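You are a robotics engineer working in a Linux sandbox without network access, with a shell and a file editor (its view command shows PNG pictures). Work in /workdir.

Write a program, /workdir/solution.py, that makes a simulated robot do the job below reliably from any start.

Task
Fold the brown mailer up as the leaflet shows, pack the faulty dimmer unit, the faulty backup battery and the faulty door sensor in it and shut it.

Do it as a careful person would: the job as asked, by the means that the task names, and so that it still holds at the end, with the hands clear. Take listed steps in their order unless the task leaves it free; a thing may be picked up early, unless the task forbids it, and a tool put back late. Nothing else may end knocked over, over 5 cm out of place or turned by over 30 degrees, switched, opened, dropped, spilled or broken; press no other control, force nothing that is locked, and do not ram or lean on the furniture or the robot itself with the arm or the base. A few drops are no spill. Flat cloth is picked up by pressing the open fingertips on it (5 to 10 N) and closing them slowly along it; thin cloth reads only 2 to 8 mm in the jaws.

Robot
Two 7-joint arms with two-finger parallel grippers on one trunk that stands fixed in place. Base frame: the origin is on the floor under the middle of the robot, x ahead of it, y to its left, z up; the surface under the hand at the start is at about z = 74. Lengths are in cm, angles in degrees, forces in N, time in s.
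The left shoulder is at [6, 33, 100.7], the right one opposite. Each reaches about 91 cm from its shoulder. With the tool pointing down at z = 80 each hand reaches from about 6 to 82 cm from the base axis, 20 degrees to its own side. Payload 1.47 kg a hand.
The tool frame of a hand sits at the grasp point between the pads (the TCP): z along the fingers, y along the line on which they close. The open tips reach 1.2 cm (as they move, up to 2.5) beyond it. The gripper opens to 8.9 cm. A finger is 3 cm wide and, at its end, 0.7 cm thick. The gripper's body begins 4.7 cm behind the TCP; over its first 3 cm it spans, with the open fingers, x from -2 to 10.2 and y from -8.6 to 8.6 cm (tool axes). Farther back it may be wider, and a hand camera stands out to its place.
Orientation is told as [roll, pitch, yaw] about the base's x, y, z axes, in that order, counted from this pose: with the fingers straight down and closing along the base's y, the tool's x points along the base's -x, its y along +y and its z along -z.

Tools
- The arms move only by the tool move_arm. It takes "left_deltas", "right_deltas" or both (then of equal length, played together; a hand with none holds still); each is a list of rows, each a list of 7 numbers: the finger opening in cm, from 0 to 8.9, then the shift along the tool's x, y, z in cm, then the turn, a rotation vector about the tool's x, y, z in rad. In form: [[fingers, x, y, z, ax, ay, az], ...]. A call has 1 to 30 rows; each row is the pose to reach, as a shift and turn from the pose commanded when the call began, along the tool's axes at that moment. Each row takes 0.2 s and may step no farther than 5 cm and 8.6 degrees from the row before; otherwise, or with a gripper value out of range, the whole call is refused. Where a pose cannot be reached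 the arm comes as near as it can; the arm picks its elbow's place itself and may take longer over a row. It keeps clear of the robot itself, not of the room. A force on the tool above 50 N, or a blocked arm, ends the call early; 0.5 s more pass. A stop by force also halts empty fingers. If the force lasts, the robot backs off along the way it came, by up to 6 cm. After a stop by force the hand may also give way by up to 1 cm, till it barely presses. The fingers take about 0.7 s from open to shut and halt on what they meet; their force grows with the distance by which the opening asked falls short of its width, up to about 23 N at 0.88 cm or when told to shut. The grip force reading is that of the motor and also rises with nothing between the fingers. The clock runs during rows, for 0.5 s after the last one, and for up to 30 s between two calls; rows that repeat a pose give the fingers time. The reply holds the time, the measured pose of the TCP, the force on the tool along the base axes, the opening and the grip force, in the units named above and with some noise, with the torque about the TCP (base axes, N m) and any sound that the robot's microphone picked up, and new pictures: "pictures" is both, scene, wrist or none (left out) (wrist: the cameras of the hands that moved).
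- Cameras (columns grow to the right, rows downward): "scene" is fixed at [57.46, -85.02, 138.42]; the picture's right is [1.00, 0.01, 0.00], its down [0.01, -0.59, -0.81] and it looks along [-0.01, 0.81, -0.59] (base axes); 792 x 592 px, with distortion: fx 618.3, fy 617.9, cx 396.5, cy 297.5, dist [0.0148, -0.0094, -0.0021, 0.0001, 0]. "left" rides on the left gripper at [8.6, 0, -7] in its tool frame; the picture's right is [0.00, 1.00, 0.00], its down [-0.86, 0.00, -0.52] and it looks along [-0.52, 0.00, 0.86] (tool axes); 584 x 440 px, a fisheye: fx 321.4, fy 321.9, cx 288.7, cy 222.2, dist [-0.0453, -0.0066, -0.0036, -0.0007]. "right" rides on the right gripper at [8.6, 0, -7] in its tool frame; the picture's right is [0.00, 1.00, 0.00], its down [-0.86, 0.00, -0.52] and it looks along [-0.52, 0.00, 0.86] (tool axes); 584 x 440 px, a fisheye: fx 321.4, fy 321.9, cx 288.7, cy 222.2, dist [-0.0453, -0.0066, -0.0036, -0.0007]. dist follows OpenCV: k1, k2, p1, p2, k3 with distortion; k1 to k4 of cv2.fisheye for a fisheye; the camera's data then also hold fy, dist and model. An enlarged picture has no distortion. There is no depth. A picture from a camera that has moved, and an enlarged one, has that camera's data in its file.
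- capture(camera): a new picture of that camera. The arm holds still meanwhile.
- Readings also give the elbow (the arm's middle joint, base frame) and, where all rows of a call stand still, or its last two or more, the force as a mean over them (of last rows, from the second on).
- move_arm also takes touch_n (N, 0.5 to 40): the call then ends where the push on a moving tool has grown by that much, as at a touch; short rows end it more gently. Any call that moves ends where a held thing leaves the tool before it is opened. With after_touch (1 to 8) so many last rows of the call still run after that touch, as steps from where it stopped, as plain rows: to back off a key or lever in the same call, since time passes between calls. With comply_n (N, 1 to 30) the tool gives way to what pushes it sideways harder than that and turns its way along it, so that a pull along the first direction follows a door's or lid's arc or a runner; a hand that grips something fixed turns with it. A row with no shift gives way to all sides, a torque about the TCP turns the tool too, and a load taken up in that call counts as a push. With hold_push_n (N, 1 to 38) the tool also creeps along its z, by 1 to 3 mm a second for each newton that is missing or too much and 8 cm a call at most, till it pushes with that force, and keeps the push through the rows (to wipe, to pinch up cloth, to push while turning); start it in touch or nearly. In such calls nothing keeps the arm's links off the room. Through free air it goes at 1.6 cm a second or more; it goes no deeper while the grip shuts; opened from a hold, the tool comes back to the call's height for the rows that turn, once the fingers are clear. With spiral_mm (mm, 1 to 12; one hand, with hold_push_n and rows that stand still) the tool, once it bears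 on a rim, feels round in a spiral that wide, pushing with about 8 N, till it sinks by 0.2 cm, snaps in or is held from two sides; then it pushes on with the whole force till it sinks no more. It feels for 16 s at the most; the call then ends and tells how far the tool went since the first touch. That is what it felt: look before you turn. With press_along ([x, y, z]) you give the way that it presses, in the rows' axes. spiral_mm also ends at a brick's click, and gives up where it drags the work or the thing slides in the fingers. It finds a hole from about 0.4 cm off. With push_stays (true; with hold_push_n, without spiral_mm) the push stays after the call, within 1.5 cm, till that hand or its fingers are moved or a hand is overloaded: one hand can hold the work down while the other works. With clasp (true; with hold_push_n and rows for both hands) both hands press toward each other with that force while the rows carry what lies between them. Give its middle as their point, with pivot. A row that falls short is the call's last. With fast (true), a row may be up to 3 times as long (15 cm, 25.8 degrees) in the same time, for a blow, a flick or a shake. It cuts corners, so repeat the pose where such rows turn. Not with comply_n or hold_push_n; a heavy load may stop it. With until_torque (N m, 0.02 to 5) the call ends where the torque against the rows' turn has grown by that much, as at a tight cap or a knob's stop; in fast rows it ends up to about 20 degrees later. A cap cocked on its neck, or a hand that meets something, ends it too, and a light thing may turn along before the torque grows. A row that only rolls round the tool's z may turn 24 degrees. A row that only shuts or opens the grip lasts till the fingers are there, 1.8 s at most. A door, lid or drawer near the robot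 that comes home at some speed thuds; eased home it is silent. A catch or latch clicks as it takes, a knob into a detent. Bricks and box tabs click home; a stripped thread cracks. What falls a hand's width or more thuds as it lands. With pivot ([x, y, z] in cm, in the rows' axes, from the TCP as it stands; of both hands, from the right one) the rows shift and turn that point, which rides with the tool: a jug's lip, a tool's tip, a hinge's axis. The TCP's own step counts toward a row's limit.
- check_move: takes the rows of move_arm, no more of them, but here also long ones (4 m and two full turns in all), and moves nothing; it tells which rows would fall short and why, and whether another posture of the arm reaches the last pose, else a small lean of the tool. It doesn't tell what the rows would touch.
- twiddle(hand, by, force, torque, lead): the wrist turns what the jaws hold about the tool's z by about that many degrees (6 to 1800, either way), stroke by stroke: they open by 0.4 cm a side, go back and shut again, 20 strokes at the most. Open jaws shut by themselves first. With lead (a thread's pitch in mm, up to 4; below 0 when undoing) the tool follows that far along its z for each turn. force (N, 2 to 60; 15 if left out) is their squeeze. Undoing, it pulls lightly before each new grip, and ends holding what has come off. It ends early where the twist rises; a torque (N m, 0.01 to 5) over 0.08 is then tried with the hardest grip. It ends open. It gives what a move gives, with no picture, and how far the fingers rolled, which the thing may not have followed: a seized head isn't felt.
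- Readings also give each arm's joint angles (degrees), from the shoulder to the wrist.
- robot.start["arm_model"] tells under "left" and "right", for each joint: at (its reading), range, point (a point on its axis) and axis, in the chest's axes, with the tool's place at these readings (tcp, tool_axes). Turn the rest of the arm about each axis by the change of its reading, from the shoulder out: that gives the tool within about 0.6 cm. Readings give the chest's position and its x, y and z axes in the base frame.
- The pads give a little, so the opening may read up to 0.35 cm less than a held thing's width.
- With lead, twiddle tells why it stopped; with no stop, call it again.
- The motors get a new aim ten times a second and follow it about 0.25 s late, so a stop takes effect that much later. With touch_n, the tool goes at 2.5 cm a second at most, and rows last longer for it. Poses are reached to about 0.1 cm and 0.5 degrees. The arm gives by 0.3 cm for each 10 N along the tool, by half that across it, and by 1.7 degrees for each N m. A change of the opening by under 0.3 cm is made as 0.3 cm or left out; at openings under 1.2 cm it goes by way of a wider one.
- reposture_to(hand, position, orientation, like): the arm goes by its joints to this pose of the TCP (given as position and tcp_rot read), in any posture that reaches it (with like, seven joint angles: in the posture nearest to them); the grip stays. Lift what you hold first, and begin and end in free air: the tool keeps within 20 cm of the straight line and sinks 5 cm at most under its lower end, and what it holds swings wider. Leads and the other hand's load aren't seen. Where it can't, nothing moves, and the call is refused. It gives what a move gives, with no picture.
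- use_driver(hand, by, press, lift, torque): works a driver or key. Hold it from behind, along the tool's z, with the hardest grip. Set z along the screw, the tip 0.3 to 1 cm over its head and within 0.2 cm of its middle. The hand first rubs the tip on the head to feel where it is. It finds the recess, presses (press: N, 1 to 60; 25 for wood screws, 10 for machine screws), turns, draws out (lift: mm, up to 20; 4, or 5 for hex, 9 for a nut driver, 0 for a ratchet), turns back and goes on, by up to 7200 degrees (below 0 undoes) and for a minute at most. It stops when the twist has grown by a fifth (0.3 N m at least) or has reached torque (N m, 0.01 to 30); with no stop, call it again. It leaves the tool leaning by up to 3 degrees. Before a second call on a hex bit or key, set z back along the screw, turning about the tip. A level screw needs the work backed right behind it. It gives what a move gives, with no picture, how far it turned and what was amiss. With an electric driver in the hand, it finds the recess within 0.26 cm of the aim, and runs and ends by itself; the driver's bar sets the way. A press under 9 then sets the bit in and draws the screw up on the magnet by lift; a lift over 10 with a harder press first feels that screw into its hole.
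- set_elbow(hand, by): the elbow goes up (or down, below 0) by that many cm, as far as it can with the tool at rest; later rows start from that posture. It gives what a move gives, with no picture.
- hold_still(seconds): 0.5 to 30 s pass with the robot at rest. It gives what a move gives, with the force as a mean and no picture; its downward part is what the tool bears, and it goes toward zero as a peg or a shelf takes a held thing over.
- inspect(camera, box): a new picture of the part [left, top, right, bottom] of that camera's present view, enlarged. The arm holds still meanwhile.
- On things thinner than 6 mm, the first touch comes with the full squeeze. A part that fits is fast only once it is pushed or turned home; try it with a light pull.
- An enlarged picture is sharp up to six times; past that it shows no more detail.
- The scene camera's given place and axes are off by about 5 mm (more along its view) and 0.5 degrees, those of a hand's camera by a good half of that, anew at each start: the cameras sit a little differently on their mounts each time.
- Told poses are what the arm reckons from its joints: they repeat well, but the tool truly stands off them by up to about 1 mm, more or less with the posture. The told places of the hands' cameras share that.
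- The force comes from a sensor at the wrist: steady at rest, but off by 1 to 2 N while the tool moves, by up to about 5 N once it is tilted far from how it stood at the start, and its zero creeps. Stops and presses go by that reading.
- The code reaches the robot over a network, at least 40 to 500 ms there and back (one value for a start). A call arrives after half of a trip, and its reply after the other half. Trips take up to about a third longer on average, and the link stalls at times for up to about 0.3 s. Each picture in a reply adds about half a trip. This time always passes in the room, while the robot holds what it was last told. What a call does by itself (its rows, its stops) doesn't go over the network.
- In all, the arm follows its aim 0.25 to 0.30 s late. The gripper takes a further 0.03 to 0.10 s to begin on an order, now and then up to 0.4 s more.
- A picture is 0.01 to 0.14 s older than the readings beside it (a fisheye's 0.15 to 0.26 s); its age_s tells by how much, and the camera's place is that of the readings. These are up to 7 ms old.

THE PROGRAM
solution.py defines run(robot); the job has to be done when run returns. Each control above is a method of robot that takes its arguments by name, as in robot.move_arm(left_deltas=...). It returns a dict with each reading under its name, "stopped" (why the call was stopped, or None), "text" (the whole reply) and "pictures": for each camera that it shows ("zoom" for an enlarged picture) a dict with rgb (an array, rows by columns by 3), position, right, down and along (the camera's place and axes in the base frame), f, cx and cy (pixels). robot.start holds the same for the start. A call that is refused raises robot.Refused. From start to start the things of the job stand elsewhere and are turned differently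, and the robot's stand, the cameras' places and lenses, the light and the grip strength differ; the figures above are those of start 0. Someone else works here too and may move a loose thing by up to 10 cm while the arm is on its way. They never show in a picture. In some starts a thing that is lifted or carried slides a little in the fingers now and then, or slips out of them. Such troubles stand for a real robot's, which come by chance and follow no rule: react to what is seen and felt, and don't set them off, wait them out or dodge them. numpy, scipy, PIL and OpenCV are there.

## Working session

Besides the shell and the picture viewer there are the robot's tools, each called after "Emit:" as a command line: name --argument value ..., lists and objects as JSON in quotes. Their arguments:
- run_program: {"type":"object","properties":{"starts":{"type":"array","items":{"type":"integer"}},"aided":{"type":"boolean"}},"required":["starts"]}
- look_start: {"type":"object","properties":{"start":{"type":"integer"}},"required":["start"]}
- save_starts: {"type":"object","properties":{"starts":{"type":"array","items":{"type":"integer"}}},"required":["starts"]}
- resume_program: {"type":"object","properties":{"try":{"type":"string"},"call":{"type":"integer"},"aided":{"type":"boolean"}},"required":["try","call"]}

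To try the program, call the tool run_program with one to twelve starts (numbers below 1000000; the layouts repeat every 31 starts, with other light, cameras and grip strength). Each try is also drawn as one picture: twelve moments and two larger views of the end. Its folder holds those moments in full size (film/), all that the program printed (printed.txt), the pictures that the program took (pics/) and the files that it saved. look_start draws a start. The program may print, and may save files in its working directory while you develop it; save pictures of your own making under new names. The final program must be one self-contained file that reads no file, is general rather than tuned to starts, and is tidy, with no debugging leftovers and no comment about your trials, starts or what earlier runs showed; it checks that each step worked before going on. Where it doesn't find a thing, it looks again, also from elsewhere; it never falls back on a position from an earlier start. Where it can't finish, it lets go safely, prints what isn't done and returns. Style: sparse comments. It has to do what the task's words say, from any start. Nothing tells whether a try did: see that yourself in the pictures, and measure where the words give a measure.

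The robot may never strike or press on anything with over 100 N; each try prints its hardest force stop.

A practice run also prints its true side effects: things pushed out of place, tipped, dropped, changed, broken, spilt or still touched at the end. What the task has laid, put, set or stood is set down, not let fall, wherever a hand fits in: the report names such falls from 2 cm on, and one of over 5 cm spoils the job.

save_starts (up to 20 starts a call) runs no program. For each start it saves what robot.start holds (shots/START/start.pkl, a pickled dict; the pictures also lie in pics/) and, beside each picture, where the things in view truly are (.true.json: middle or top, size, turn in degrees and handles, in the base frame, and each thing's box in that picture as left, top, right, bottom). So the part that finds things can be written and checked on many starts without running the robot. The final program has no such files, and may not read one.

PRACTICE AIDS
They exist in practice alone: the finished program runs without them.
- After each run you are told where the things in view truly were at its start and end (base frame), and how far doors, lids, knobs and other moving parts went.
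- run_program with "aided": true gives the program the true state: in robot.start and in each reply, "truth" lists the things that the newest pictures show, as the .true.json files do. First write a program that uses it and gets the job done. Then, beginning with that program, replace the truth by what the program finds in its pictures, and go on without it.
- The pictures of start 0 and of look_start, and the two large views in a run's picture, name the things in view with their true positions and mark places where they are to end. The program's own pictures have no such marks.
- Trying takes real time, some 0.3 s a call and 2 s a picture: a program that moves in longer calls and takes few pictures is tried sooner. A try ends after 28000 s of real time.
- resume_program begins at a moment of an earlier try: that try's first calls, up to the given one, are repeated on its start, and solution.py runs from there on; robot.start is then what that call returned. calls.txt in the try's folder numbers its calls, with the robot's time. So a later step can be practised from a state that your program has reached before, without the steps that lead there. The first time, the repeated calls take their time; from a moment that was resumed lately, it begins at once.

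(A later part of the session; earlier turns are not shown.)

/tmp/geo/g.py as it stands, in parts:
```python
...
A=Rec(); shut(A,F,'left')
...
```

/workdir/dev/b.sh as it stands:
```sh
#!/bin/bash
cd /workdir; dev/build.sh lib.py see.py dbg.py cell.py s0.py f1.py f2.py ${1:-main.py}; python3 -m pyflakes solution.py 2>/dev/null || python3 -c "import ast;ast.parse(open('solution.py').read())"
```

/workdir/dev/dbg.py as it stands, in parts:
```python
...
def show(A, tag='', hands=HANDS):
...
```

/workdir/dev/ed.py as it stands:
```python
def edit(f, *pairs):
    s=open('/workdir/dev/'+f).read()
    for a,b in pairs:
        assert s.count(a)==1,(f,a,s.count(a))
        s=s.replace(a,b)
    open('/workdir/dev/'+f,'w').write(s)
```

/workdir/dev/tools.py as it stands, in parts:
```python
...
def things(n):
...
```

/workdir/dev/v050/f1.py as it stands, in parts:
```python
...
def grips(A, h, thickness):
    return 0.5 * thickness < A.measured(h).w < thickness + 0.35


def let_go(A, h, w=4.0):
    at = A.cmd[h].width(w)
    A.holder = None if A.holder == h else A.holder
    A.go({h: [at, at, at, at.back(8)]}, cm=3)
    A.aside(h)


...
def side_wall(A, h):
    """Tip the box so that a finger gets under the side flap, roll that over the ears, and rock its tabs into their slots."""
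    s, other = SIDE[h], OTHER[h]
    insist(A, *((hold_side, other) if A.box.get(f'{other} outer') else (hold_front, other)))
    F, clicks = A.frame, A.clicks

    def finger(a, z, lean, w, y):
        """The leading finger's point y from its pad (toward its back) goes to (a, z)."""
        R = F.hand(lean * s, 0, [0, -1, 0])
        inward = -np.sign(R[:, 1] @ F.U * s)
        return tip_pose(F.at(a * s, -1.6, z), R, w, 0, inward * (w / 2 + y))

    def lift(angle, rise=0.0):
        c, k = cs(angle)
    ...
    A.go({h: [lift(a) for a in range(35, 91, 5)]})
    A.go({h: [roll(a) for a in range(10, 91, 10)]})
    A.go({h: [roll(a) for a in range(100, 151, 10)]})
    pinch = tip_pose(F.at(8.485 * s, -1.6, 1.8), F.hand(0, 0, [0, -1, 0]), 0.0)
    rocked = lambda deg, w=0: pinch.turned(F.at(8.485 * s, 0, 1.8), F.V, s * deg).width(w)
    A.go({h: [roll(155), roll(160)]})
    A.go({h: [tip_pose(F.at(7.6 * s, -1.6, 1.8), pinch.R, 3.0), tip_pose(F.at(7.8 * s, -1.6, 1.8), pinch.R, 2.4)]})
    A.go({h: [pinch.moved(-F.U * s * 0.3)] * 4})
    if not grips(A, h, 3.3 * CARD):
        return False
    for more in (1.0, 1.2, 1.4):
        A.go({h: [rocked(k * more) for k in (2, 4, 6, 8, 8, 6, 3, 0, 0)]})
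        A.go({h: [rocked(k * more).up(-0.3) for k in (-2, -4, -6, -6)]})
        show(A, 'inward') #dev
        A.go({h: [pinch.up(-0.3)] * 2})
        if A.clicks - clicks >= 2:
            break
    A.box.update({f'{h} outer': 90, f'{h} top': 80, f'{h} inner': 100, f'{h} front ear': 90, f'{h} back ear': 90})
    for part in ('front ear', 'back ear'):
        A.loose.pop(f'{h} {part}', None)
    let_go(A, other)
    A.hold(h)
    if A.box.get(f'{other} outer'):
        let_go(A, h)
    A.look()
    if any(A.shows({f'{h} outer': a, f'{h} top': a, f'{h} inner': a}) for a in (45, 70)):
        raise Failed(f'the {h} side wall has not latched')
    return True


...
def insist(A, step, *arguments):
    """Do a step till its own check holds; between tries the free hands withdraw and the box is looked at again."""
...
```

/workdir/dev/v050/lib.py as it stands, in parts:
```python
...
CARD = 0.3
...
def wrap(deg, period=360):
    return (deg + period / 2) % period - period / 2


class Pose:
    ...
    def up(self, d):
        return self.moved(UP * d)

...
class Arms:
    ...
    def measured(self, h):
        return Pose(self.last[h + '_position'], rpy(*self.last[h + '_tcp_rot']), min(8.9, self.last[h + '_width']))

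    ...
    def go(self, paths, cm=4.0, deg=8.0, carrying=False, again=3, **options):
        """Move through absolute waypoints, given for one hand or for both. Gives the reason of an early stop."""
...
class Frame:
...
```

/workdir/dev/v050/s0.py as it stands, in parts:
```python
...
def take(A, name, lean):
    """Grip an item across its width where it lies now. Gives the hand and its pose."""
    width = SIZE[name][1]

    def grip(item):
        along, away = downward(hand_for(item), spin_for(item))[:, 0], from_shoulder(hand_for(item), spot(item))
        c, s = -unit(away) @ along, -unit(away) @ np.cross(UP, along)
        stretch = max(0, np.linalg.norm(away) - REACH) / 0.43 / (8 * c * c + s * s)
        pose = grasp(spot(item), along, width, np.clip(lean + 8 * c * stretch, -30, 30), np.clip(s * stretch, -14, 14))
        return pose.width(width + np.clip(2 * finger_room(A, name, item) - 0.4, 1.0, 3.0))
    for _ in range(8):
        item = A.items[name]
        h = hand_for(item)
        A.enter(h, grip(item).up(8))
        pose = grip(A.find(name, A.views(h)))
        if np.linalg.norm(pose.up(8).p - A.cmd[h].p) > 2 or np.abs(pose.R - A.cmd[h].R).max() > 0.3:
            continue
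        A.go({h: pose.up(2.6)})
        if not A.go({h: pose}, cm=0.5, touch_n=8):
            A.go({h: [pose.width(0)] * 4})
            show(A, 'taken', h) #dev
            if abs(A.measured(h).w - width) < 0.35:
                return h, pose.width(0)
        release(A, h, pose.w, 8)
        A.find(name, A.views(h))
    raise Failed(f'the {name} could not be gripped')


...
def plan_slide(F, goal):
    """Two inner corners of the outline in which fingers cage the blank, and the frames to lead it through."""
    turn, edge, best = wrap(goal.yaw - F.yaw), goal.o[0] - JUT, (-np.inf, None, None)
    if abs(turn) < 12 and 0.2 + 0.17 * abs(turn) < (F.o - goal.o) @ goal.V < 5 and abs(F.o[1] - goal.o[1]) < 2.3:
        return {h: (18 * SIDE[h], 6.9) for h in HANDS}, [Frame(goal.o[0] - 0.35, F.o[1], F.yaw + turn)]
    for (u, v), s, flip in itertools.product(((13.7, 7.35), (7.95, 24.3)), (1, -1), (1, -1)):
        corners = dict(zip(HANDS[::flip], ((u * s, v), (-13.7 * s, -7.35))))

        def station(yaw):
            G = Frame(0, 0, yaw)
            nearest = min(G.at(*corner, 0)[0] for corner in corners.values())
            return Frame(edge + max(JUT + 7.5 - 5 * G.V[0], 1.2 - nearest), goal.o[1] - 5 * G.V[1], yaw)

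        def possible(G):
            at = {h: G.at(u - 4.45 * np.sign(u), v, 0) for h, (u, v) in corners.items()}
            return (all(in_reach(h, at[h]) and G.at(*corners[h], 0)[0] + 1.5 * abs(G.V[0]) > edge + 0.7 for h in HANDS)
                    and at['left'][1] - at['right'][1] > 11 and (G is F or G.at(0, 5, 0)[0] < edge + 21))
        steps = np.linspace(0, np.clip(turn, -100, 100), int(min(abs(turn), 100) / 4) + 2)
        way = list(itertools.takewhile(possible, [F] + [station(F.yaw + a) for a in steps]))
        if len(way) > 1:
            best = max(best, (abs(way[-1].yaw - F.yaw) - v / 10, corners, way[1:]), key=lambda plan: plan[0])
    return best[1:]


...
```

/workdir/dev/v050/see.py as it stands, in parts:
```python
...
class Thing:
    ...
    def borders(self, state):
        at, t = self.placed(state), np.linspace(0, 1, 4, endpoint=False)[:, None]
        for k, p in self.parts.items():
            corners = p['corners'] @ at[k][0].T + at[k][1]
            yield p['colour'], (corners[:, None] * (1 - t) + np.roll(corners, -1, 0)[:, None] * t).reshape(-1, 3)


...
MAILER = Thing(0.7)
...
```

View /workdir/v/m.png

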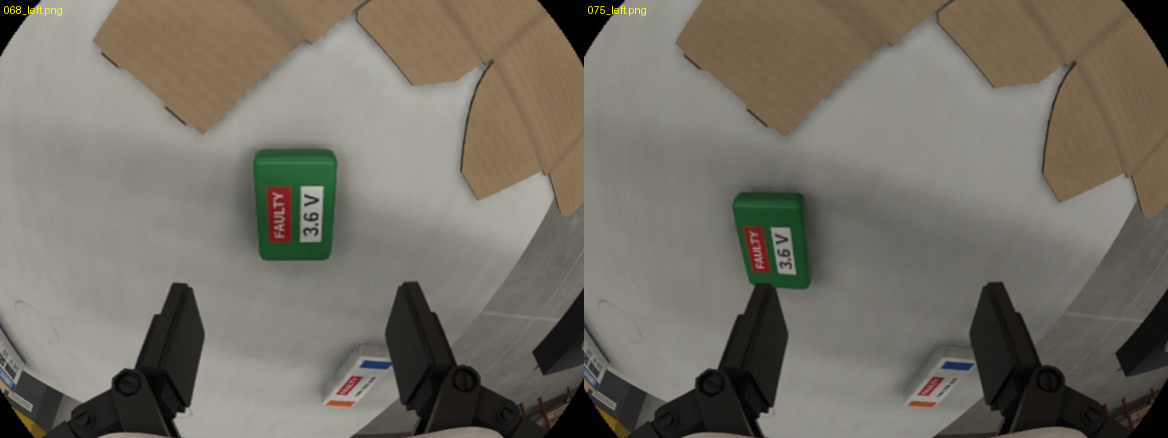

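```bash
cd /workdir; PYTHONPATH=dev python3 - <<'E'
from ed import edit
edit('s0.py',
("""    for (u, v), s, flip in itertools.product(((13.7, 7.35), (7.95, 24.3)), (1, -1), (1, -1)):""",
 """    for (u, v), s, flip, middle in itertools.product(((13.7, 7.35), (7.95, 24.3)), (1, -1), (1, -1), (5, 8, 11)):"""),
("""goal.o[1] - 5 * G.V[1], yaw)""", """goal.o[1] - middle * G.V[1], yaw)"""),
("""(abs(way[-1].yaw - F.yaw) - v / 10, corners, way[1:])""", """(abs(way[-1].yaw - F.yaw) - v / 10 - middle / 100, corners, way[1:])"""),
("""        if not A.go({h: pose}, cm=0.5, touch_n=8):""", """        if not A.go({h: pose}, cm=0.5, touch_n=8) and A.measured(h).p[2] < pose.p[2] + 0.35:"""),
)
E
cat > /tmp/plan2.py <<'E'
rng=np.random.default_rng(1)
def sim(F,goal,verbose=False):
    out=[]
    for k in range(9):
        if abs(wrap(goal.yaw-F.yaw))<1.5 and abs((F.o-goal.o)@goal.V)<0.4: return k,out
        c,way=plan_slide(F,goal)
        if not way: return 'N',out
        t=way[-1].yaw-F.yaw; v=max(v for u,v in c.values())
        out.append(f"{v:.0f}:{t:.0f}")
        if v<7: F=Frame(goal.o[0],way[-1].o[1],way[-1].yaw)
        else:
            lag=min(abs(t),rng.uniform(3,5.5) if v>20 else rng.uniform(0.5,3.5))
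            F=Frame(way[-1].o[0]+rng.uniform(-.7,.7),way[-1].o[1]+rng.uniform(-.8,.8),way[-1].yaw-np.sign(t)*lag)
    return 'X',out
edges={7:50.2,12:45,13:45,18:45}
for n in range(31):
    b=things(n)['brown mailer']; F=Frame(b['centre'][0],b['centre'][1],b['yaw']); goal=Frame(edges.get(n,40.1)+7.2,-2,-90)
    r=[sim(F,goal) for _ in range(6)]
    print(n,round(wrap(-90-b['yaw'])),''.join(str(k) for k,_ in r),*r[0][1], end=' | ')
for e,x in ((50.2,68),(50.2,66),(45,66),(45,62),(40,66),(40,56)):
  bad=[]
  for yaw in range(0,360,6):
    G=Frame(0,0,yaw); F=Frame(x-5*G.V[0],-5*G.V[1],yaw); goal=Frame(e+7.2,-2,-90)
    bad.append(sim(F,goal)[0])
  print('\n',e,x,''.join(map(str,bad)))
E
time FILES="dbg.py cell.py s0.py" dev/t.sh < /tmp/plan2.py
```

```text
0 -83 222222 7:-83 7:-2 | 1 51 222222 7:51 7:1 | 2 17 222222 7:17 7:1 | 3 -138 333333 24:-81 7:-61 7:-3 | 4 -161 333333 24:-100 7:-66 7:-1 | 5 16 222222 7:16 7:1 | 6 23 222222 7:23 7:2 | 7 -151 XX6X5X 24:-69 24:-4 24:-4 24:-4 24:-4 24:-4 24:-4 24:-4 7:-86 | 8 10 222222 7:10 7:3 | 9 14 222222 7:14 7:3 | 10 -19 222222 7:-19 7:-1 | 11 26 222222 7:26 7:3 | 12 -35 222222 7:-35 7:-2 | 13 0 000000 | 14 162 333333 24:100 7:67 7:2 | 15 74 222222 7:74 7:3 | 16 93 222222 7:93 7:2 | 17 -173 333333 7:-92 7:-82 7:-1 | 18 51 222222 7:51 7:3 | 19 -151 333333 24:-92 7:-62 7:-3 | 20 -23 222222 7:-23 7:-1 | 21 -154 333333 24:-96 7:-62 7:-2 | 22 20 222222 7:20 7:3 | 23 -42 222222 7:-42 7:-2 | 24 -48 222222 7:-48 7:-2 | 25 92 222222 7:92 7:3 | 26 -12 222222 7:-12 7:-2 | 27 -15 222222 7:-15 7:-3 | 28 -8 222222 7:-8 7:-1 | 29 23 222222 7:23 7:3 | 30 -8 222222 7:-8 7:-1 | 
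 50.2 68 XX377X863XNNNNNNNNNNNXXXXXXXXXXXN2222222222222222222222222N3

 50.2 66 6544334X4654NNNNNNNXXXXXXXXXXXXX222222222222211222222222222X

 45 66 333333333333NNNNNNN33333333333332222222222222222222222222223

 45 62 22333333333333NNN3333333333332222222222222222112222222222222

 40 66 333333333333NNNNNNN33333333333332222222222222222222222222223

 40 56 223333333333333333333333333332222222222222222112222222222222
real	0m13.535s
user	0m13.217s
sys	0m0.119s
```

```bash
cd /workdir; cp dev/s0.py /tmp/s0.bak; for m in "(9,)" "(11,)" "(13,)"; do sed -i -E "s/\(1, -1\), \(1, -1\), \([0-9, ]*\)\):/(1, -1), (1, -1), $m):/" dev/s0.py; echo "== $m"; FILES="dbg.py cell.py s0.py" dev/t.sh < /tmp/plan2.py | tr '|' '\n' | grep -E "^ (3|4|7|14|17|18|19|21|16|25) |^ 50|^ 45|^ 40" | grep -v '^$'; done
```

```text
== (9,)
 3 -138 333333 24:-77 7:-65 7:-3 
 4 -161 333333 24:-100 7:-66 7:-1 
 7 -151 344333 24:-69 7:-86 7:-1 
 14 162 333333 24:100 7:67 7:3 
 16 93 222222 7:93 7:1 
 17 -173 333333 7:-88 7:-86 7:-2 
 18 51 222222 7:51 7:2 
 19 -151 333333 24:-88 7:-67 7:-3 
 21 -154 333333 24:-92 7:-67 7:-1 
 25 92 222222 7:92 7:2 
 50.2 68 3454335346NNNNNNNNNNN77567366X73N2222222222222222222222222N3
 50.2 66 345344433434NNNNNNNX5X6844X546552222222222222112222222222223
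 45 66 333333333333NNNNNNN33333333333332222222222222222222222222223
 45 62 22333333333333NNN3333333333332222222222222222112222222222222
 40 66 333333333333NNNNNNN33333333333332222222222222222222222222223
 40 56 223333333333333333333333333332222222222222222112222222222222
== (11,)
 3 -138 333333 24:-77 7:-65 7:-3 
 4 -161 333333 24:-100 7:-66 7:-1 
 7 -151 344333 24:-65 7:-90 7:-1 
 14 162 333333 24:100 7:67 7:3 
 16 93 222222 7:93 7:1 
 17 -173 333333 7:-85 7:-89 7:-2 
 18 51 222222 7:51 7:2 
 19 -151 333333 24:-88 7:-67 7:-3 
 21 -154 333333 24:-92 7:-67 7:-1 
 25 92 222222 7:92 7:2 
 50.2 68 3433433333NNNNNNNNNNN55734344344N2222222222222222222222222N3
 50.2 66 343433333333NNNNNNN53764436345432222222222222112222222222223
 45 66 333333333333NNNNNNN33333333333332222222222222222222222222223
 45 62 22333333333333NNN4333333333332222222222222222112222222222222
 40 66 333333333333NNNNNNN33333333333332222222222222222222222222223
 40 56 223333333333343433333333333332222222222222222112222222222222
== (13,)
 3 -138 333333 24:-73 7:-68 7:-3 
 4 -161 333333 24:-96 7:-70 7:-1 
 7 -151 333333 24:-65 7:-90 7:-1 
 14 162 333333 24:100 7:67 7:1 
 16 93 222222 7:93 7:1 
 17 -173 443333 7:-77 24:-71 7:-33 7:-1 
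 18 51 222222 7:51 7:2 
 19 -151 333333 24:-88 7:-67 7:-3 
 21 -154 333333 24:-88 7:-71 7:-1 
 25 92 222222 7:92 7:2 
 50.2 68 3333333333NNNNNNNNNNN33357343343N2222222222222222222222222N3
 50.2 66 333333333333NNNNNNN34333337335432222222222222112222222222223
 45 66 333333333333NNNNNNN33333333333332222222222222222222222222223
 45 62 22333333333333NNN4333333333332222222222222222112222222222222
 40 66 333333333333NNNNNNN33333333333332222222222222222222222222223
 40 56 223333333333343333333333333332222222222222222112222222222222
```

```bash
cd /workdir; cp /tmp/s0.bak dev/s0.py; PYTHONPATH=dev python3 - <<'E'
from ed import edit
edit('s0.py',
("""    for (u, v), s, flip, middle in itertools.product(((13.7, 7.35), (7.95, 24.3)), (1, -1), (1, -1), (5, 8, 11)):""",
 """    for (u, v), s, flip in itertools.product(((13.7, 7.35), (7.95, 24.3)), (1, -1), (1, -1)):"""),
("""goal.o[1] - middle * G.V[1], yaw)""", """goal.o[1] - 12 * G.V[1], yaw)"""),
("""        if len(way) > 1:
            best = max(best, (abs(way[-1].yaw - F.yaw) - v / 10 - middle / 100, corners, way[1:]), key=lambda plan: plan[0])""",
"""        if len(way) > 1 and abs(way[-1].yaw - F.yaw) + 3 * np.linalg.norm(way[-1].o - F.o) > 7:
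            best = max(best, (abs(way[-1].yaw - F.yaw) - v / 10, corners, way[1:]), key=lambda plan: plan[0])"""),
)
E
cat >> /tmp/plan2.py <<'E'
print('ymax', max(np.abs(np.vstack([b for _,b in MAILER.borders(dict(x=0,y=-2-12*Frame(0,0,yaw).V[1],yaw=yaw))])[:,1]).max() for yaw in range(360)))
E
FILES="dbg.py cell.py s0.py" dev/t.sh < /tmp/plan2.py
```

```text
0 -83 222222 7:-83 7:-2 | 1 51 222222 7:51 7:1 | 2 17 222222 7:17 7:1 | 3 -138 333333 24:-73 7:-68 7:-3 | 4 -161 333333 24:-96 7:-70 7:-1 | 5 16 222222 7:16 7:1 | 6 23 222222 7:23 7:2 | 7 -151 333333 24:-65 7:-90 7:-1 | 8 10 222222 7:10 7:1 | 9 14 222222 7:14 7:1 | 10 -19 222222 7:-19 7:-3 | 11 26 222222 7:26 7:2 | 12 -35 222222 7:-35 7:-1 | 13 0 000000 | 14 162 333333 24:100 7:67 7:1 | 15 74 222222 7:74 7:2 | 16 93 222222 7:93 7:1 | 17 -173 443334 7:-81 24:-71 7:-29 7:-1 | 18 51 222222 7:51 7:1 | 19 -151 333333 24:-88 7:-67 7:-1 | 20 -23 222222 7:-23 7:-1 | 21 -154 333333 24:-92 7:-65 7:-3 | 22 20 222222 7:20 7:1 | 23 -42 222222 7:-42 7:-2 | 24 -48 222222 7:-48 7:-1 | 25 92 222222 7:92 7:2 | 26 -12 222222 7:-12 7:-3 | 27 -15 222222 7:-15 7:-3 | 28 -8 222222 7:-8 7:-2 | 29 23 222222 7:23 7:2 | 30 -8 222222 7:-8 7:-3 | 
 50.2 68 3333333333NNNNNNNNNNN33NN3NNN43NN2222222222222222222222222N3

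 50.2 66 333433333333NNNNNNNN333NN3NNNNN32222222222222112222222222223

 45 66 333333333333NNNNNNN33333333333332222222222222222222222222223

 45 62 22333333333333NNN4333333333332222222222222222112222222222222

 40 66 333333333333NNNNNNN33333333333332222222222222222222222222223

 40 56 223333333333334333333333333332222222222222222112222222222222
ymax 31.278525900542846
```

```bash
cd /workdir; PYTHONPATH=dev python3 - <<'E'
from ed import edit
edit('s0.py',("""goal.o[1] - 12 * G.V[1], yaw)""", """goal.o[1] - 11.5 * G.V[1], yaw)"""))
edit('f1.py',
("""    if not grips(A, h, 3.3 * CARD):
        return False
    for more in (1.0, 1.2, 1.4):
        A.go({h: [rocked(k * more) for k in (2, 4, 6, 8, 8, 6, 3, 0, 0)]})
        A.go({h: [rocked(k * more).up(-0.3) for k in (-2, -4, -6, -6)]})
        show(A, 'inward') #dev
        A.go({h: [pinch.up(-0.3)] * 2})
        if A.clicks - clicks >= 2:
            break
""",
"""    show(A, 'pinched') #dev
    if A.measured(h).w < 2 * CARD:
        return False
    for more in (1.0, 1.2, 1.4, 1.4, 1.6):
        A.go({h: [rocked(k * more) for k in (2, 4, 6, 8, 8, 6, 3, 0, 0)]})
        show(A, 'outward') #dev
        if not grips(A, h, 3.3 * CARD):
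            # The tabs have stuck on the floor; a fresh grip lets the inner wall rise over them.
            A.go({h: [rocked(-3, A.measured(h).w + 0.5)] * 3 + [rocked(-3)] * 3})
            continue
        A.go({h: [rocked(k * more).up(-0.3) for k in (-2, -4, -6, -6)]})
        show(A, 'inward') #dev
        A.go({h: [pinch.up(-0.3)] * 2})
        if A.clicks - clicks >= 2:
            break
    if not grips(A, h, 3.3 * CARD):
        return False
"""))
E
dev/b.sh; python3 dev/mock.py 7 | tail -5
```

```text
Stopped: side wall left: it did not hold. Not done: side wall left, side wall right, pack battery, pack sensor, pack dimmer, tuck right, wing right, wing left, shut right
calls 261 pictures 69 time 412
aside:38-69.3 slide_blank:48-71.3 enter:33-70.5 raise_back:45-70.8 overfold_back:52-70.0
```

```bash
cd /workdir; cat dev/mock.py
```

```text
# runs solution.py against an ideal fake robot, to catch Python errors; usage: mock.py START [failure rate]
import sys, os, pickle, json, glob, random, numpy as np
from scipy.spatial.transform import Rotation as Rot
os.makedirs('/tmp/mock', exist_ok=True); os.chdir('/tmp/mock')
S = {}; exec(compile(open('/workdir/solution.py').read(), 'solution.py', 'exec'), S)
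n = int(sys.argv[1]); rate = float(sys.argv[2]) if len(sys.argv) > 2 else 0; random.seed(n)
T = {}
for f in glob.glob(f'/workdir/shots/{n}/pics/*.true.json'):
    j = json.load(open(f)); j = j if isinstance(j, list) else j.get('things', j.get('truth'))
    T.update({t['name']: t for t in j})
class Fake:
    class Refused(Exception): pass
    def __init__(s):
        s.start = pickle.load(open(f'/workdir/shots/{n}/start.pkl', 'rb')); s.r = dict(s.start); s.start.pop('truth', None); s.r.pop('truth', None); s.t = 0; s.calls = 0; s.pics = 0; s.trace = []
        s.P = {h: (np.array(s.r[h + '_position']), S['rpy'](*s.r[h + '_tcp_rot']), 8.9) for h in S['HANDS']}
    def reply(s, stop=None, pictures={}):
        s.calls += 1
        for h, (p, R, w) in s.P.items():
            s.r.update({h + '_position': p.tolist(), h + '_tcp_rot': Rot.from_matrix(R @ S['DOWN']).as_euler('xyz', degrees=True).tolist(), h + '_width': w or s.held(h), h + '_force': [0, 0, 30]})
        return dict(s.r, stopped=stop, text='click click', pictures=pictures, time_s=s.t)
    def held(s, h):
        f = sys._getframe()
        while f:
            if f.f_code.co_name == 'take': return f.f_locals['width']
            f = f.f_back
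        return 0.0
    def move_arm(s, left_deltas=None, right_deltas=None, **o):
        stop = None
        for h, rows in (('left', left_deltas), ('right', right_deltas)):
            if rows is None: continue
            assert 1 <= len(rows) <= 30; prev = np.zeros(7); p, R, _ = s.P[h]
            for row in np.array(rows):
                assert np.isfinite(row).all() and np.linalg.norm(row[1:4] - prev[1:4]) <= 5 and (Rot.from_rotvec(row[4:]) * Rot.from_rotvec(prev[4:]).inv()).magnitude() < np.radians(8.6), row
                prev = row; s.trace.append((s.calls, h, p + R @ row[1:4], R @ Rot.from_rotvec(row[4:]).as_matrix(), row[0], sys._getframe(3).f_code.co_name))
            s.P[h] = (p + R @ prev[1:4], R @ Rot.from_rotvec(prev[4:]).as_matrix(), prev[0]); k = len(rows)
        s.t += 0.2 * k + 0.7
        if random.random() < rate: stop = f'stopped in row {k} ' + random.choice(['the held thing left the tool', 'force passed its limit'])
        return s.reply(stop)
    def reposture_to(s, hand, position, orientation, like):
        s.P[hand] = (np.array(position), S['rpy'](*orientation), s.P[hand][2]); s.t += 3; return s.reply()
    def hold_still(s, seconds): s.t += seconds; return s.reply()
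    def capture(s, camera): s.pics += 1; return s.reply(pictures={camera: s.start['pictures'][camera]})
C = S['Cell']
def survey(A):
    b = T['brown mailer']; A.box = dict(x=b['centre'][0], y=b['centre'][1], yaw=b['yaw']); A.edge = [{7: 50, 12: 45, 13: 45, 18: 45}.get(n, 40), 0]
    for i, k in enumerate(S['SIZE']): A.items[k] = dict(x=A.edge[0] + 9 + 10 * (i == 2), y=43 * (-1) ** i, z=0, yaw=90)
def look(A): A.seen = A.views(); return A.frame
C.survey, C.look, C.shows, C.find = survey, look, lambda A, a: random.random() < rate * 3, lambda A, name, *a, **k: A.items[name]
S['grips'] = lambda *a: random.random() > rate * 5
slide = S['slide_blank']
def slid(A, F, c, way): slide(A, F, c, way); A.box['x'] += 0.35 * (len(way) == 1)
S['slide_blank'] = slid
R = Fake(); S['run'](R); print('calls', R.calls, 'pictures', R.pics, 'time', round(R.t))
far = {}
for c, h, p, Q, w, fn in R.trace:
    d = np.linalg.norm(p - Q[:, 2] * 24.6 - [6, -33 * S['SIDE'][h], 100.7]); a = far.setdefault(fn, [99, 0]); a[:] = min(a[0], d), max(a[1], d)
print(' '.join(f'{k}:{a:.0f}-{b:.1f}' for k, (a, b) in far.items() if a < 36 or b > 68))
```

```bash
cd /workdir; PYTHONPATH=dev python3 - <<'E'
from ed import edit
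edit('f1.py',
("""    insist(A, *((hold_side, other) if A.box.get(f'{other} outer') else (hold_front, other)))
    F, clicks = A.frame, A.clicks
""","""    second = f'{other} outer' in A.box
    insist(A, hold_side if second else hold_front, other)
    F, tabs = A.frame, 4 if second else 2
"""),
("""        if A.clicks - clicks >= 2:
            break
    if not grips(A, h, 3.3 * CARD):
        return False
""","""        if A.clicks >= tabs:
            break
    else:
        return False
"""),
("""    if A.box.get(f'{other} outer'):
        let_go(A, h)""","""    if second:
        let_go(A, h)"""))
edit('mock.py',("""            f = f.f_back""","""            if f.f_code.co_name == 'side_wall': return 0.95
            f = f.f_back"""))
E
dev/b.sh; python3 dev/mock.py 7 | tail -5;  python3 dev/mock.py 17 0.01 | tail -5; sed -n '/^def side_wall/,/^def hold_side/p' dev/f1.py | tail -42
```

```text
calls 413 pictures 115 time 633
aside:38-69.3 slide_blank:48-71.3 enter:33-70.7 raise_back:45-70.8 overfold_back:52-70.0 shut:47-71.1
calls 443 pictures 122 time 680
aside:33-66.6 slide_blank:39-71.4 enter:30-65.3 raise_front:34-43.3 let_go:35-53.4
    A.enter(h, lift(0, 3.2).moved(F.U * s * 2.5 + UP * 6))
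    A.go({other: tilted(6), h: lift(0, 3.2).moved(F.U * s * 2.5)}, cm=2, deg=2)
    A.go({h: [lift(0, 3.2), lift(15), lift(20), lift(25), lift(30)], other: [tilted(k) for k in (6, 6, 4, 2, 0)]}, cm=1)
    A.go({h: [lift(a) for a in range(35, 91, 5)]})
    A.go({h: [roll(a) for a in range(10, 91, 10)]})
    A.go({h: [roll(a) for a in range(100, 151, 10)]})
    pinch = tip_pose(F.at(8.485 * s, -1.6, 1.8), F.hand(0, 0, [0, -1, 0]), 0.0)
    rocked = lambda deg, w=0: pinch.turned(F.at(8.485 * s, 0, 1.8), F.V, s * deg).width(w)
    A.go({h: [roll(155), roll(160)]})
    A.go({h: [tip_pose(F.at(7.6 * s, -1.6, 1.8), pinch.R, 3.0), tip_pose(F.at(7.8 * s, -1.6, 1.8), pinch.R, 2.4)]})
    A.go({h: [pinch.moved(-F.U * s * 0.3)] * 4})
    show(A, 'pinched') #dev
    if A.measured(h).w < 2 * CARD:
        return False
    for more in (1.0, 1.2, 1.4, 1.4, 1.6):
        A.go({h: [rocked(k * more) for k in (2, 4, 6, 8, 8, 6, 3, 0, 0)]})
        show(A, 'outward') #dev
        if not grips(A, h, 3.3 * CARD):
            # The tabs have stuck on the floor; a fresh grip lets the inner wall rise over them.
            A.go({h: [rocked(-3, A.measured(h).w + 0.5)] * 3 + [rocked(-3)] * 3})
            continue
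        A.go({h: [rocked(k * more).up(-0.3) for k in (-2, -4, -6, -6)]})
        show(A, 'inward') #dev
        A.go({h: [pinch.up(-0.3)] * 2})
        if A.clicks >= tabs:
            break
    else:
        return False
    A.box.update({f'{h} outer': 90, f'{h} top': 80, f'{h} inner': 100, f'{h} front ear': 90, f'{h} back ear': 90})
    for part in ('front ear', 'back ear'):
        A.loose.pop(f'{h} {part}', None)
    let_go(A, other)
    A.hold(h)
    if second:
        let_go(A, h)
    A.look()
    if any(A.shows({f'{h} outer': a, f'{h} top': a, f'{h} inner': a}) for a in (45, 70)):
        raise Failed(f'the {h} side wall has not latched')
    return True


def hold_side(A, h):
```

Emit:
run_program --starts '[0,1,38,4,17,18,19,21,5,9,15,25]' --aided true

```text
start 0: the program ran to its end; ended at 859 s after 470 calls; force stops 0; side effects: none; picture: runs/051_start0/film.png
truly, at the start (base frame, cm): brown mailer middle [59.4, -13.0, 74.1], turned -7.0 degrees; faulty dimmer unit middle [48.8, 17.3, 74.9], turned 123.0 degrees; brown mailer inside top [59.5, -12.6, 74.3], turned -7.0 degrees; faulty backup battery middle [74.1, 37.5, 74.8], turned 1.0 degrees; faulty door sensor middle [52.5, -38.4, 74.8], turned -176.0 degrees; brown mailer left front ear middle [47.5, -20.5, 74.1], turned to -0.0 degrees (shut 90.0, open 0.0); brown mailer left outer wall middle [47.0, -11.4, 74.1], turned to -0.0 degrees (shut 90.0, open 0.0); brown mailer left wall top middle [43.1, -10.9, 74.1], turned to -0.0 degrees (shut 90.0, open 0.0); brown mailer left inner wall middle [39.2, -10.4, 74.1], turned to -0.0 degrees (shut 90.0, open 0.0); brown mailer front wall middle [58.3, -21.9, 74.1], turned to 0.0 degrees (shut 90.0, open 0.0); brown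 mailer left lid wing middle [51.3, 6.1, 74.1], turned to 0.0 degrees (shut 90.0, open 0.0); brown mailer left back ear middle [49.7, -2.8, 74.1], turned to 0.0 degrees (shut 90.0, open 0.0); brown mailer tuck flap middle [62.7, 13.3, 74.1], turned to -0.0 degrees (shut 90.0, open 0.0); brown mailer back wall middle [60.6, -4.0, 74.1], turned to -0.0 degrees (shut 90.0, open 0.0); brown mailer lid middle [61.7, 4.8, 74.1], turned to -0.0 degrees (shut 90.0, open 0.0); brown mailer right front ear middle [69.1, -23.2, 74.1], turned to -0.0 degrees (shut 90.0, open 0.0)
truly, at the end (base frame, cm): brown mailer right wall top middle [52.8, -22.6, 81.5], turned to 81.6 degrees (shut 90.0, open 0.0); brown mailer left wall top middle [52.9, -5.5, 81.5], turned to 81.4 degrees (shut 90.0, open 0.0); brown mailer right outer wall middle [52.8, -22.9, 77.8], turned to 89.7 degrees (shut 90.0, open 0.0); brown mailer left outer wall middle [52.9, -5.2, 77.8], turned to 89.7 degrees (shut 90.0, open 0.0); brown mailer right inner wall middle [52.8, -22.2, 78.0], turned to 97.8 degrees (shut 90.0, open 0.0); brown mailer left inner wall middle [52.9, -5.9, 78.0], turned to 97.9 degrees (shut 90.0, open 0.0); brown mailer lid middle [52.9, -14.1, 81.2], turned to 91.5 degrees (shut 90.0, open 0.0); brown mailer front wall middle [47.4, -14.0, 77.8], turned to 89.3 degrees (shut 90.0, open 0.0); brown mailer back wall middle [58.2, -14.1, 77.8], turned to 91.0 degrees (shut 90.0, open 0.0)
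truly, parts that move: brown mailer left front ear turns from 90 (shut) to 0 (open) degrees: -0 at the start, -0 to 160.1 on the way, 89.5 at the end; brown mailer left outer wall turns from 90 (shut) to 0 (open) degrees: -0 at the start, -0.2 to 90.3 on the way, 89.7 at the end; brown mailer left wall top turns from 90 (shut) to 0 (open) degrees: -0 at the start, -1 to 98.6 on the way, 81.4 at the end; brown mailer left inner wall turns from 90 (shut) to 0 (open) degrees: -0 at the start, -0 to 107.3 on the way, 97.9 at the end; brown mailer front wall turns from 90 (shut) to 0 (open) degrees: 0 at the start, -4.3 to 89.8 on the way, 89.3 at the end; brown mailer left lid wing turns from 90 (shut) to 0 (open) degrees: 0 at the start, 0 to 160.6 on the way, 92.7 at the end; brown mailer left back ear turns from 90 (shut) to 0 (open) degrees: 0 at the start, -75.3 to 152.8 on the way, 89.5 at the end; brown mailer tuck flap turns from 90 (shut) to 0 (open) degrees: -0 at the start, -0.1 to 115.2 on the way, 88.2 at the end

start 1: the program ran to its end; ended at 904 s after 486 calls; force stops 0; side effects: none; picture: runs/051_start1/film.png
truly, at the start (base frame, cm): brown mailer middle [59.4, -0.3, 74.1], turned -141.0 degrees; faulty dimmer unit middle [48.8, 16.7, 74.9], turned -37.0 degrees; brown mailer inside top [59.7, -0.6, 74.3], turned -141.0 degrees; faulty backup battery middle [60.2, 24.1, 74.8], turned 72.0 degrees; faulty door sensor middle [69.1, -38.2, 74.8], turned -47.0 degrees; brown mailer right inner wall middle [43.6, -13.1, 74.1], turned to 0.0 degrees (shut 90.0, open 0.0); brown mailer right wall top middle [46.6, -10.7, 74.1], turned to 0.0 degrees (shut 90.0, open 0.0); brown mailer left front ear middle [62.3, 13.5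, 74.1], turned to -0.0 degrees (shut 90.0, open 0.0); brown mailer right outer wall middle [49.7, -8.2, 74.1], turned to -0.0 degrees (shut 90.0, open 0.0); brown mailer right back ear middle [56.6, -14.1, 74.1], turned to 0.0 degrees (shut 90.0, open 0.0); brown mailer right front ear middle [45.4, -0.2, 74.1], turned to -0.0 degrees (shut 90.0, open 0.0); brown mailer left wall top middle [72.3, 10.1, 74.1], turned to 0.0 degrees (shut 90.0, open 0.0); brown mailer left inner wall middle [75.3, 12.5, 74.1], turned to 0.0 degrees (shut 90.0, open 0.0); brown mailer front wall middle [53.8, 6.7, 74.1], turned to 0.0 degrees (shut 90.0, open 0.0); brown mailer left outer wall middle [69.2, 7.5, 74.1], turned to -0.0 degrees (shut 90.0, open 0.0); brown mailer right lid wing middle [62.6, -20.8, 74.1], turned to 0.0 degrees (shut 90.0, open 0.0)
truly, at the end (base frame, cm): brown mailer right wall top middle [52.8, -22.5, 81.5], turned to 81.1 degrees (shut 90.0, open 0.0); brown mailer left wall top middle [52.9, -5.5, 81.5], turned to 81.2 degrees (shut 90.0, open 0.0); brown mailer right outer wall middle [52.8, -22.9, 77.8], turned to 89.7 degrees (shut 90.0, open 0.0); brown mailer left outer wall middle [52.9, -5.2, 77.8], turned to 89.7 degrees (shut 90.0, open 0.0); brown mailer right inner wall middle [52.8, -22.2, 78.0], turned to 98.3 degrees (shut 90.0, open 0.0); brown mailer left inner wall middle [52.9, -5.9, 78.0], turned to 98.2 degrees (shut 90.0, open 0.0); brown mailer right lid wing middle [53.0, -21.5, 78.5], turned to 93.9 degrees (shut 90.0, open 0.0); brown mailer lid middle [52.9, -14.0, 81.2], turned to 91.5 degrees (shut 90.0, open 0.0); brown mailer front wall middle [47.4, -14.0, 77.8], turned to 89.3 degrees (shut 90.0, open 0.0); brown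 mailer tuck flap middle [47.7, -14.0, 77.7], turned to 88.2 degrees (shut 90.0, open 0.0); brown mailer back wall middle [58.2, -14.0, 77.8], turned to 91.0 degrees (shut 90.0, open 0.0)
truly, parts that move: brown mailer right inner wall turns from 90 (shut) to 0 (open) degrees: 0 at the start, -0.3 to 103.1 on the way, 98.3 at the end; brown mailer right wall top turns from 90 (shut) to 0 (open) degrees: 0 at the start, -0.2 to 98.2 on the way, 81.1 at the end; brown mailer left front ear turns from 90 (shut) to 0 (open) degrees: -0 at the start, -0 to 159.6 on the way, 89.5 at the end; brown mailer right outer wall turns from 90 (shut) to 0 (open) degrees: -0 at the start, -0.3 to 90.3 on the way, 89.7 at the end; brown mailer right back ear turns from 90 (shut) to 0 (open) degrees: 0 at the start, -75.4 to 153.9 on the way, 89.5 at the end; brown mailer right front ear turns from 90 (shut) to 0 (open) degrees: -0 at the start, -0 to 159.6 on the way, 89.5 at the end; brown mailer left wall top turns from 90 (shut) to 0 (open) degrees: 0 at the start, -1.1 to 98.2 on the way, 81.2 at the end; brown mailer left inner wall turns from 90 (shut) to 0 (open) degrees: 0 at the start, 0 to 109 on the way, 98.2 at the end

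start 38: the program ran to its end; ended at 167 s after 103 calls; force stops 0; side effects: none; picture: runs/051_start38/film.png
truly, at the start (base frame, cm): brown mailer middle [69.8, 0.1, 74.1], turned 61.0 degrees; faulty dimmer unit middle [63.0, 37.4, 74.9], turned 4.0 degrees; brown mailer inside top [69.4, 0.3, 74.3], turned 61.0 degrees; faulty backup battery middle [70.8, 26.1, 74.8], turned -73.0 degrees; faulty door sensor middle [59.9, -30.4, 74.8], turned 107.0 degrees; brown mailer left lid wing middle [49.1, -0.4, 74.1], turned to 0.0 degrees (shut 90.0, open 0.0); brown mailer left inner wall middle [59.9, -17.8, 74.1], turned to 0.0 degrees (shut 90.0, open 0.0); brown mailer left back ear middle [56.7, -5.2, 74.1], turned to 0.0 degrees (shut 90.0, open 0.0); brown mailer left wall top middle [61.8, -14.4, 74.1], turned to 0.0 degrees (shut 90.0, open 0.0); brown mailer left outer wall middle [63.7, -10.9, 74.1], turned to -0.0 degrees (shut 90.0, open 0.0); brown mailer lid middle [54.0, 8.7, 74.1], turned to -0.0 degrees (shut 90.0, open 0.0); brown mailer back wall middle [61.8, 4.4, 74.1], turned to -0.0 degrees (shut 90.0, open 0.0); brown mailer tuck flap middle [46.5, 12.8, 74.1], turned to -0.0 degrees (shut 90.0, open 0.0); brown mailer left front ear middle [72.3, -13.7, 74.1], turned to -0.0 degrees (shut 90.0, open 0.0)
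truly, at the end (base frame, cm): brown mailer middle [65.3, -12.8, 74.2], turned -4.0 degrees; faulty dimmer unit middle [59.1, 42.9, 74.9], turned -90.0 degrees; brown mailer inside top [65.3, -12.4, 74.3], turned -4.0 degrees; faulty backup battery middle [69.2, 42.9, 74.8], turned -90.0 degrees; faulty door sensor middle [59.1, -42.9, 74.8], turned 90.0 degrees; brown mailer tuck flap middle [67.1, 13.6, 74.2], turned to 0.0 degrees (shut 90.0, open 0.0); brown mailer right lid wing middle [76.9, 4.3, 74.2], turned to 0.0 degrees (shut 90.0, open 0.0); brown mailer lid middle [66.5, 5.1, 74.2], turned to -0.0 degrees (shut 90.0, open 0.0); brown mailer right back ear middle [76.8, -4.7, 74.2], turned to 0.0 degrees (shut 90.0, open 0.0); brown mailer back wall middle [65.9, -3.8, 74.2], turned to 0.0 degrees (shut 90.0, open 0.0); brown mailer left lid wing middle [56.2, 5.8, 74.2], turned to 0.0 degrees (shut 90.0, open 0.0); brown mailer left back ear middle [55.0, -3.2, 74.2], turned to 0.0 degrees (shut 90.0, open 0.0); brown mailer right outer wall middle [77.7, -13.7, 74.2], turned to 0.0 degrees (shut 90.0, open 0.0); brown mailer right wall top middle [81.7, -14.0, 74.2], turned to 0.0 degrees (shut 90.0, open 0.0); brown mailer left front ear middle [53.8, -20.9, 74.2], turned to -0.0 degrees (shut 90.0, open 0.0); brown mailer right inner wall middle [85.6, -14.2, 74.2], turned to 0.0 degrees (shut 90.0, open 0.0)
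truly, parts that move: brown mailer left lid wing turns from 90 (shut) to 0 (open) degrees: 0 at the start, 0 to 0 on the way, 0 at the end; brown mailer left inner wall turns from 90 (shut) to 0 (open) degrees: 0 at the start, 0 to 0 on the way, 0 at the end; brown mailer left back ear turns from 90 (shut) to 0 (open) degrees: 0 at the start, 0 to 0 on the way, 0 at the end; brown mailer left wall top turns from 90 (shut) to 0 (open) degrees: 0 at the start, 0 to 0.1 on the way, 0.1 at the end; brown mailer left outer wall turns from 90 (shut) to 0 (open) degrees: -0 at the start, -0 to -0 on the way, -0 at the end; brown mailer lid turns from 90 (shut) to 0 (open) degrees: -0 at the start, -0 to -0 on the way, -0 at the end; brown mailer back wall turns from 90 (shut) to 0 (open) degrees: -0 at the start, -0 to -0 on the way, 0 at the end; brown mailer tuck flap turns from 90 (shut) to 0 (open) degrees: -0 at the start, -0 to -0 on the way, 0 at the end
The left hand could not be taken clear: the left hand cannot reach its place
Stopped: the left hand cannot reach its place. Not done: raise back, overfold back, raise front, ears right, ears left, nudge back left, side wall left, side wall right, pack battery, pack sensor, pack dimmer, tuck right, wing right, wing left, shut right

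start 4: the program ran to its end; ended at 169 s after 114 calls; force stops 0; side effects: none; picture: runs/051_start4/film.png
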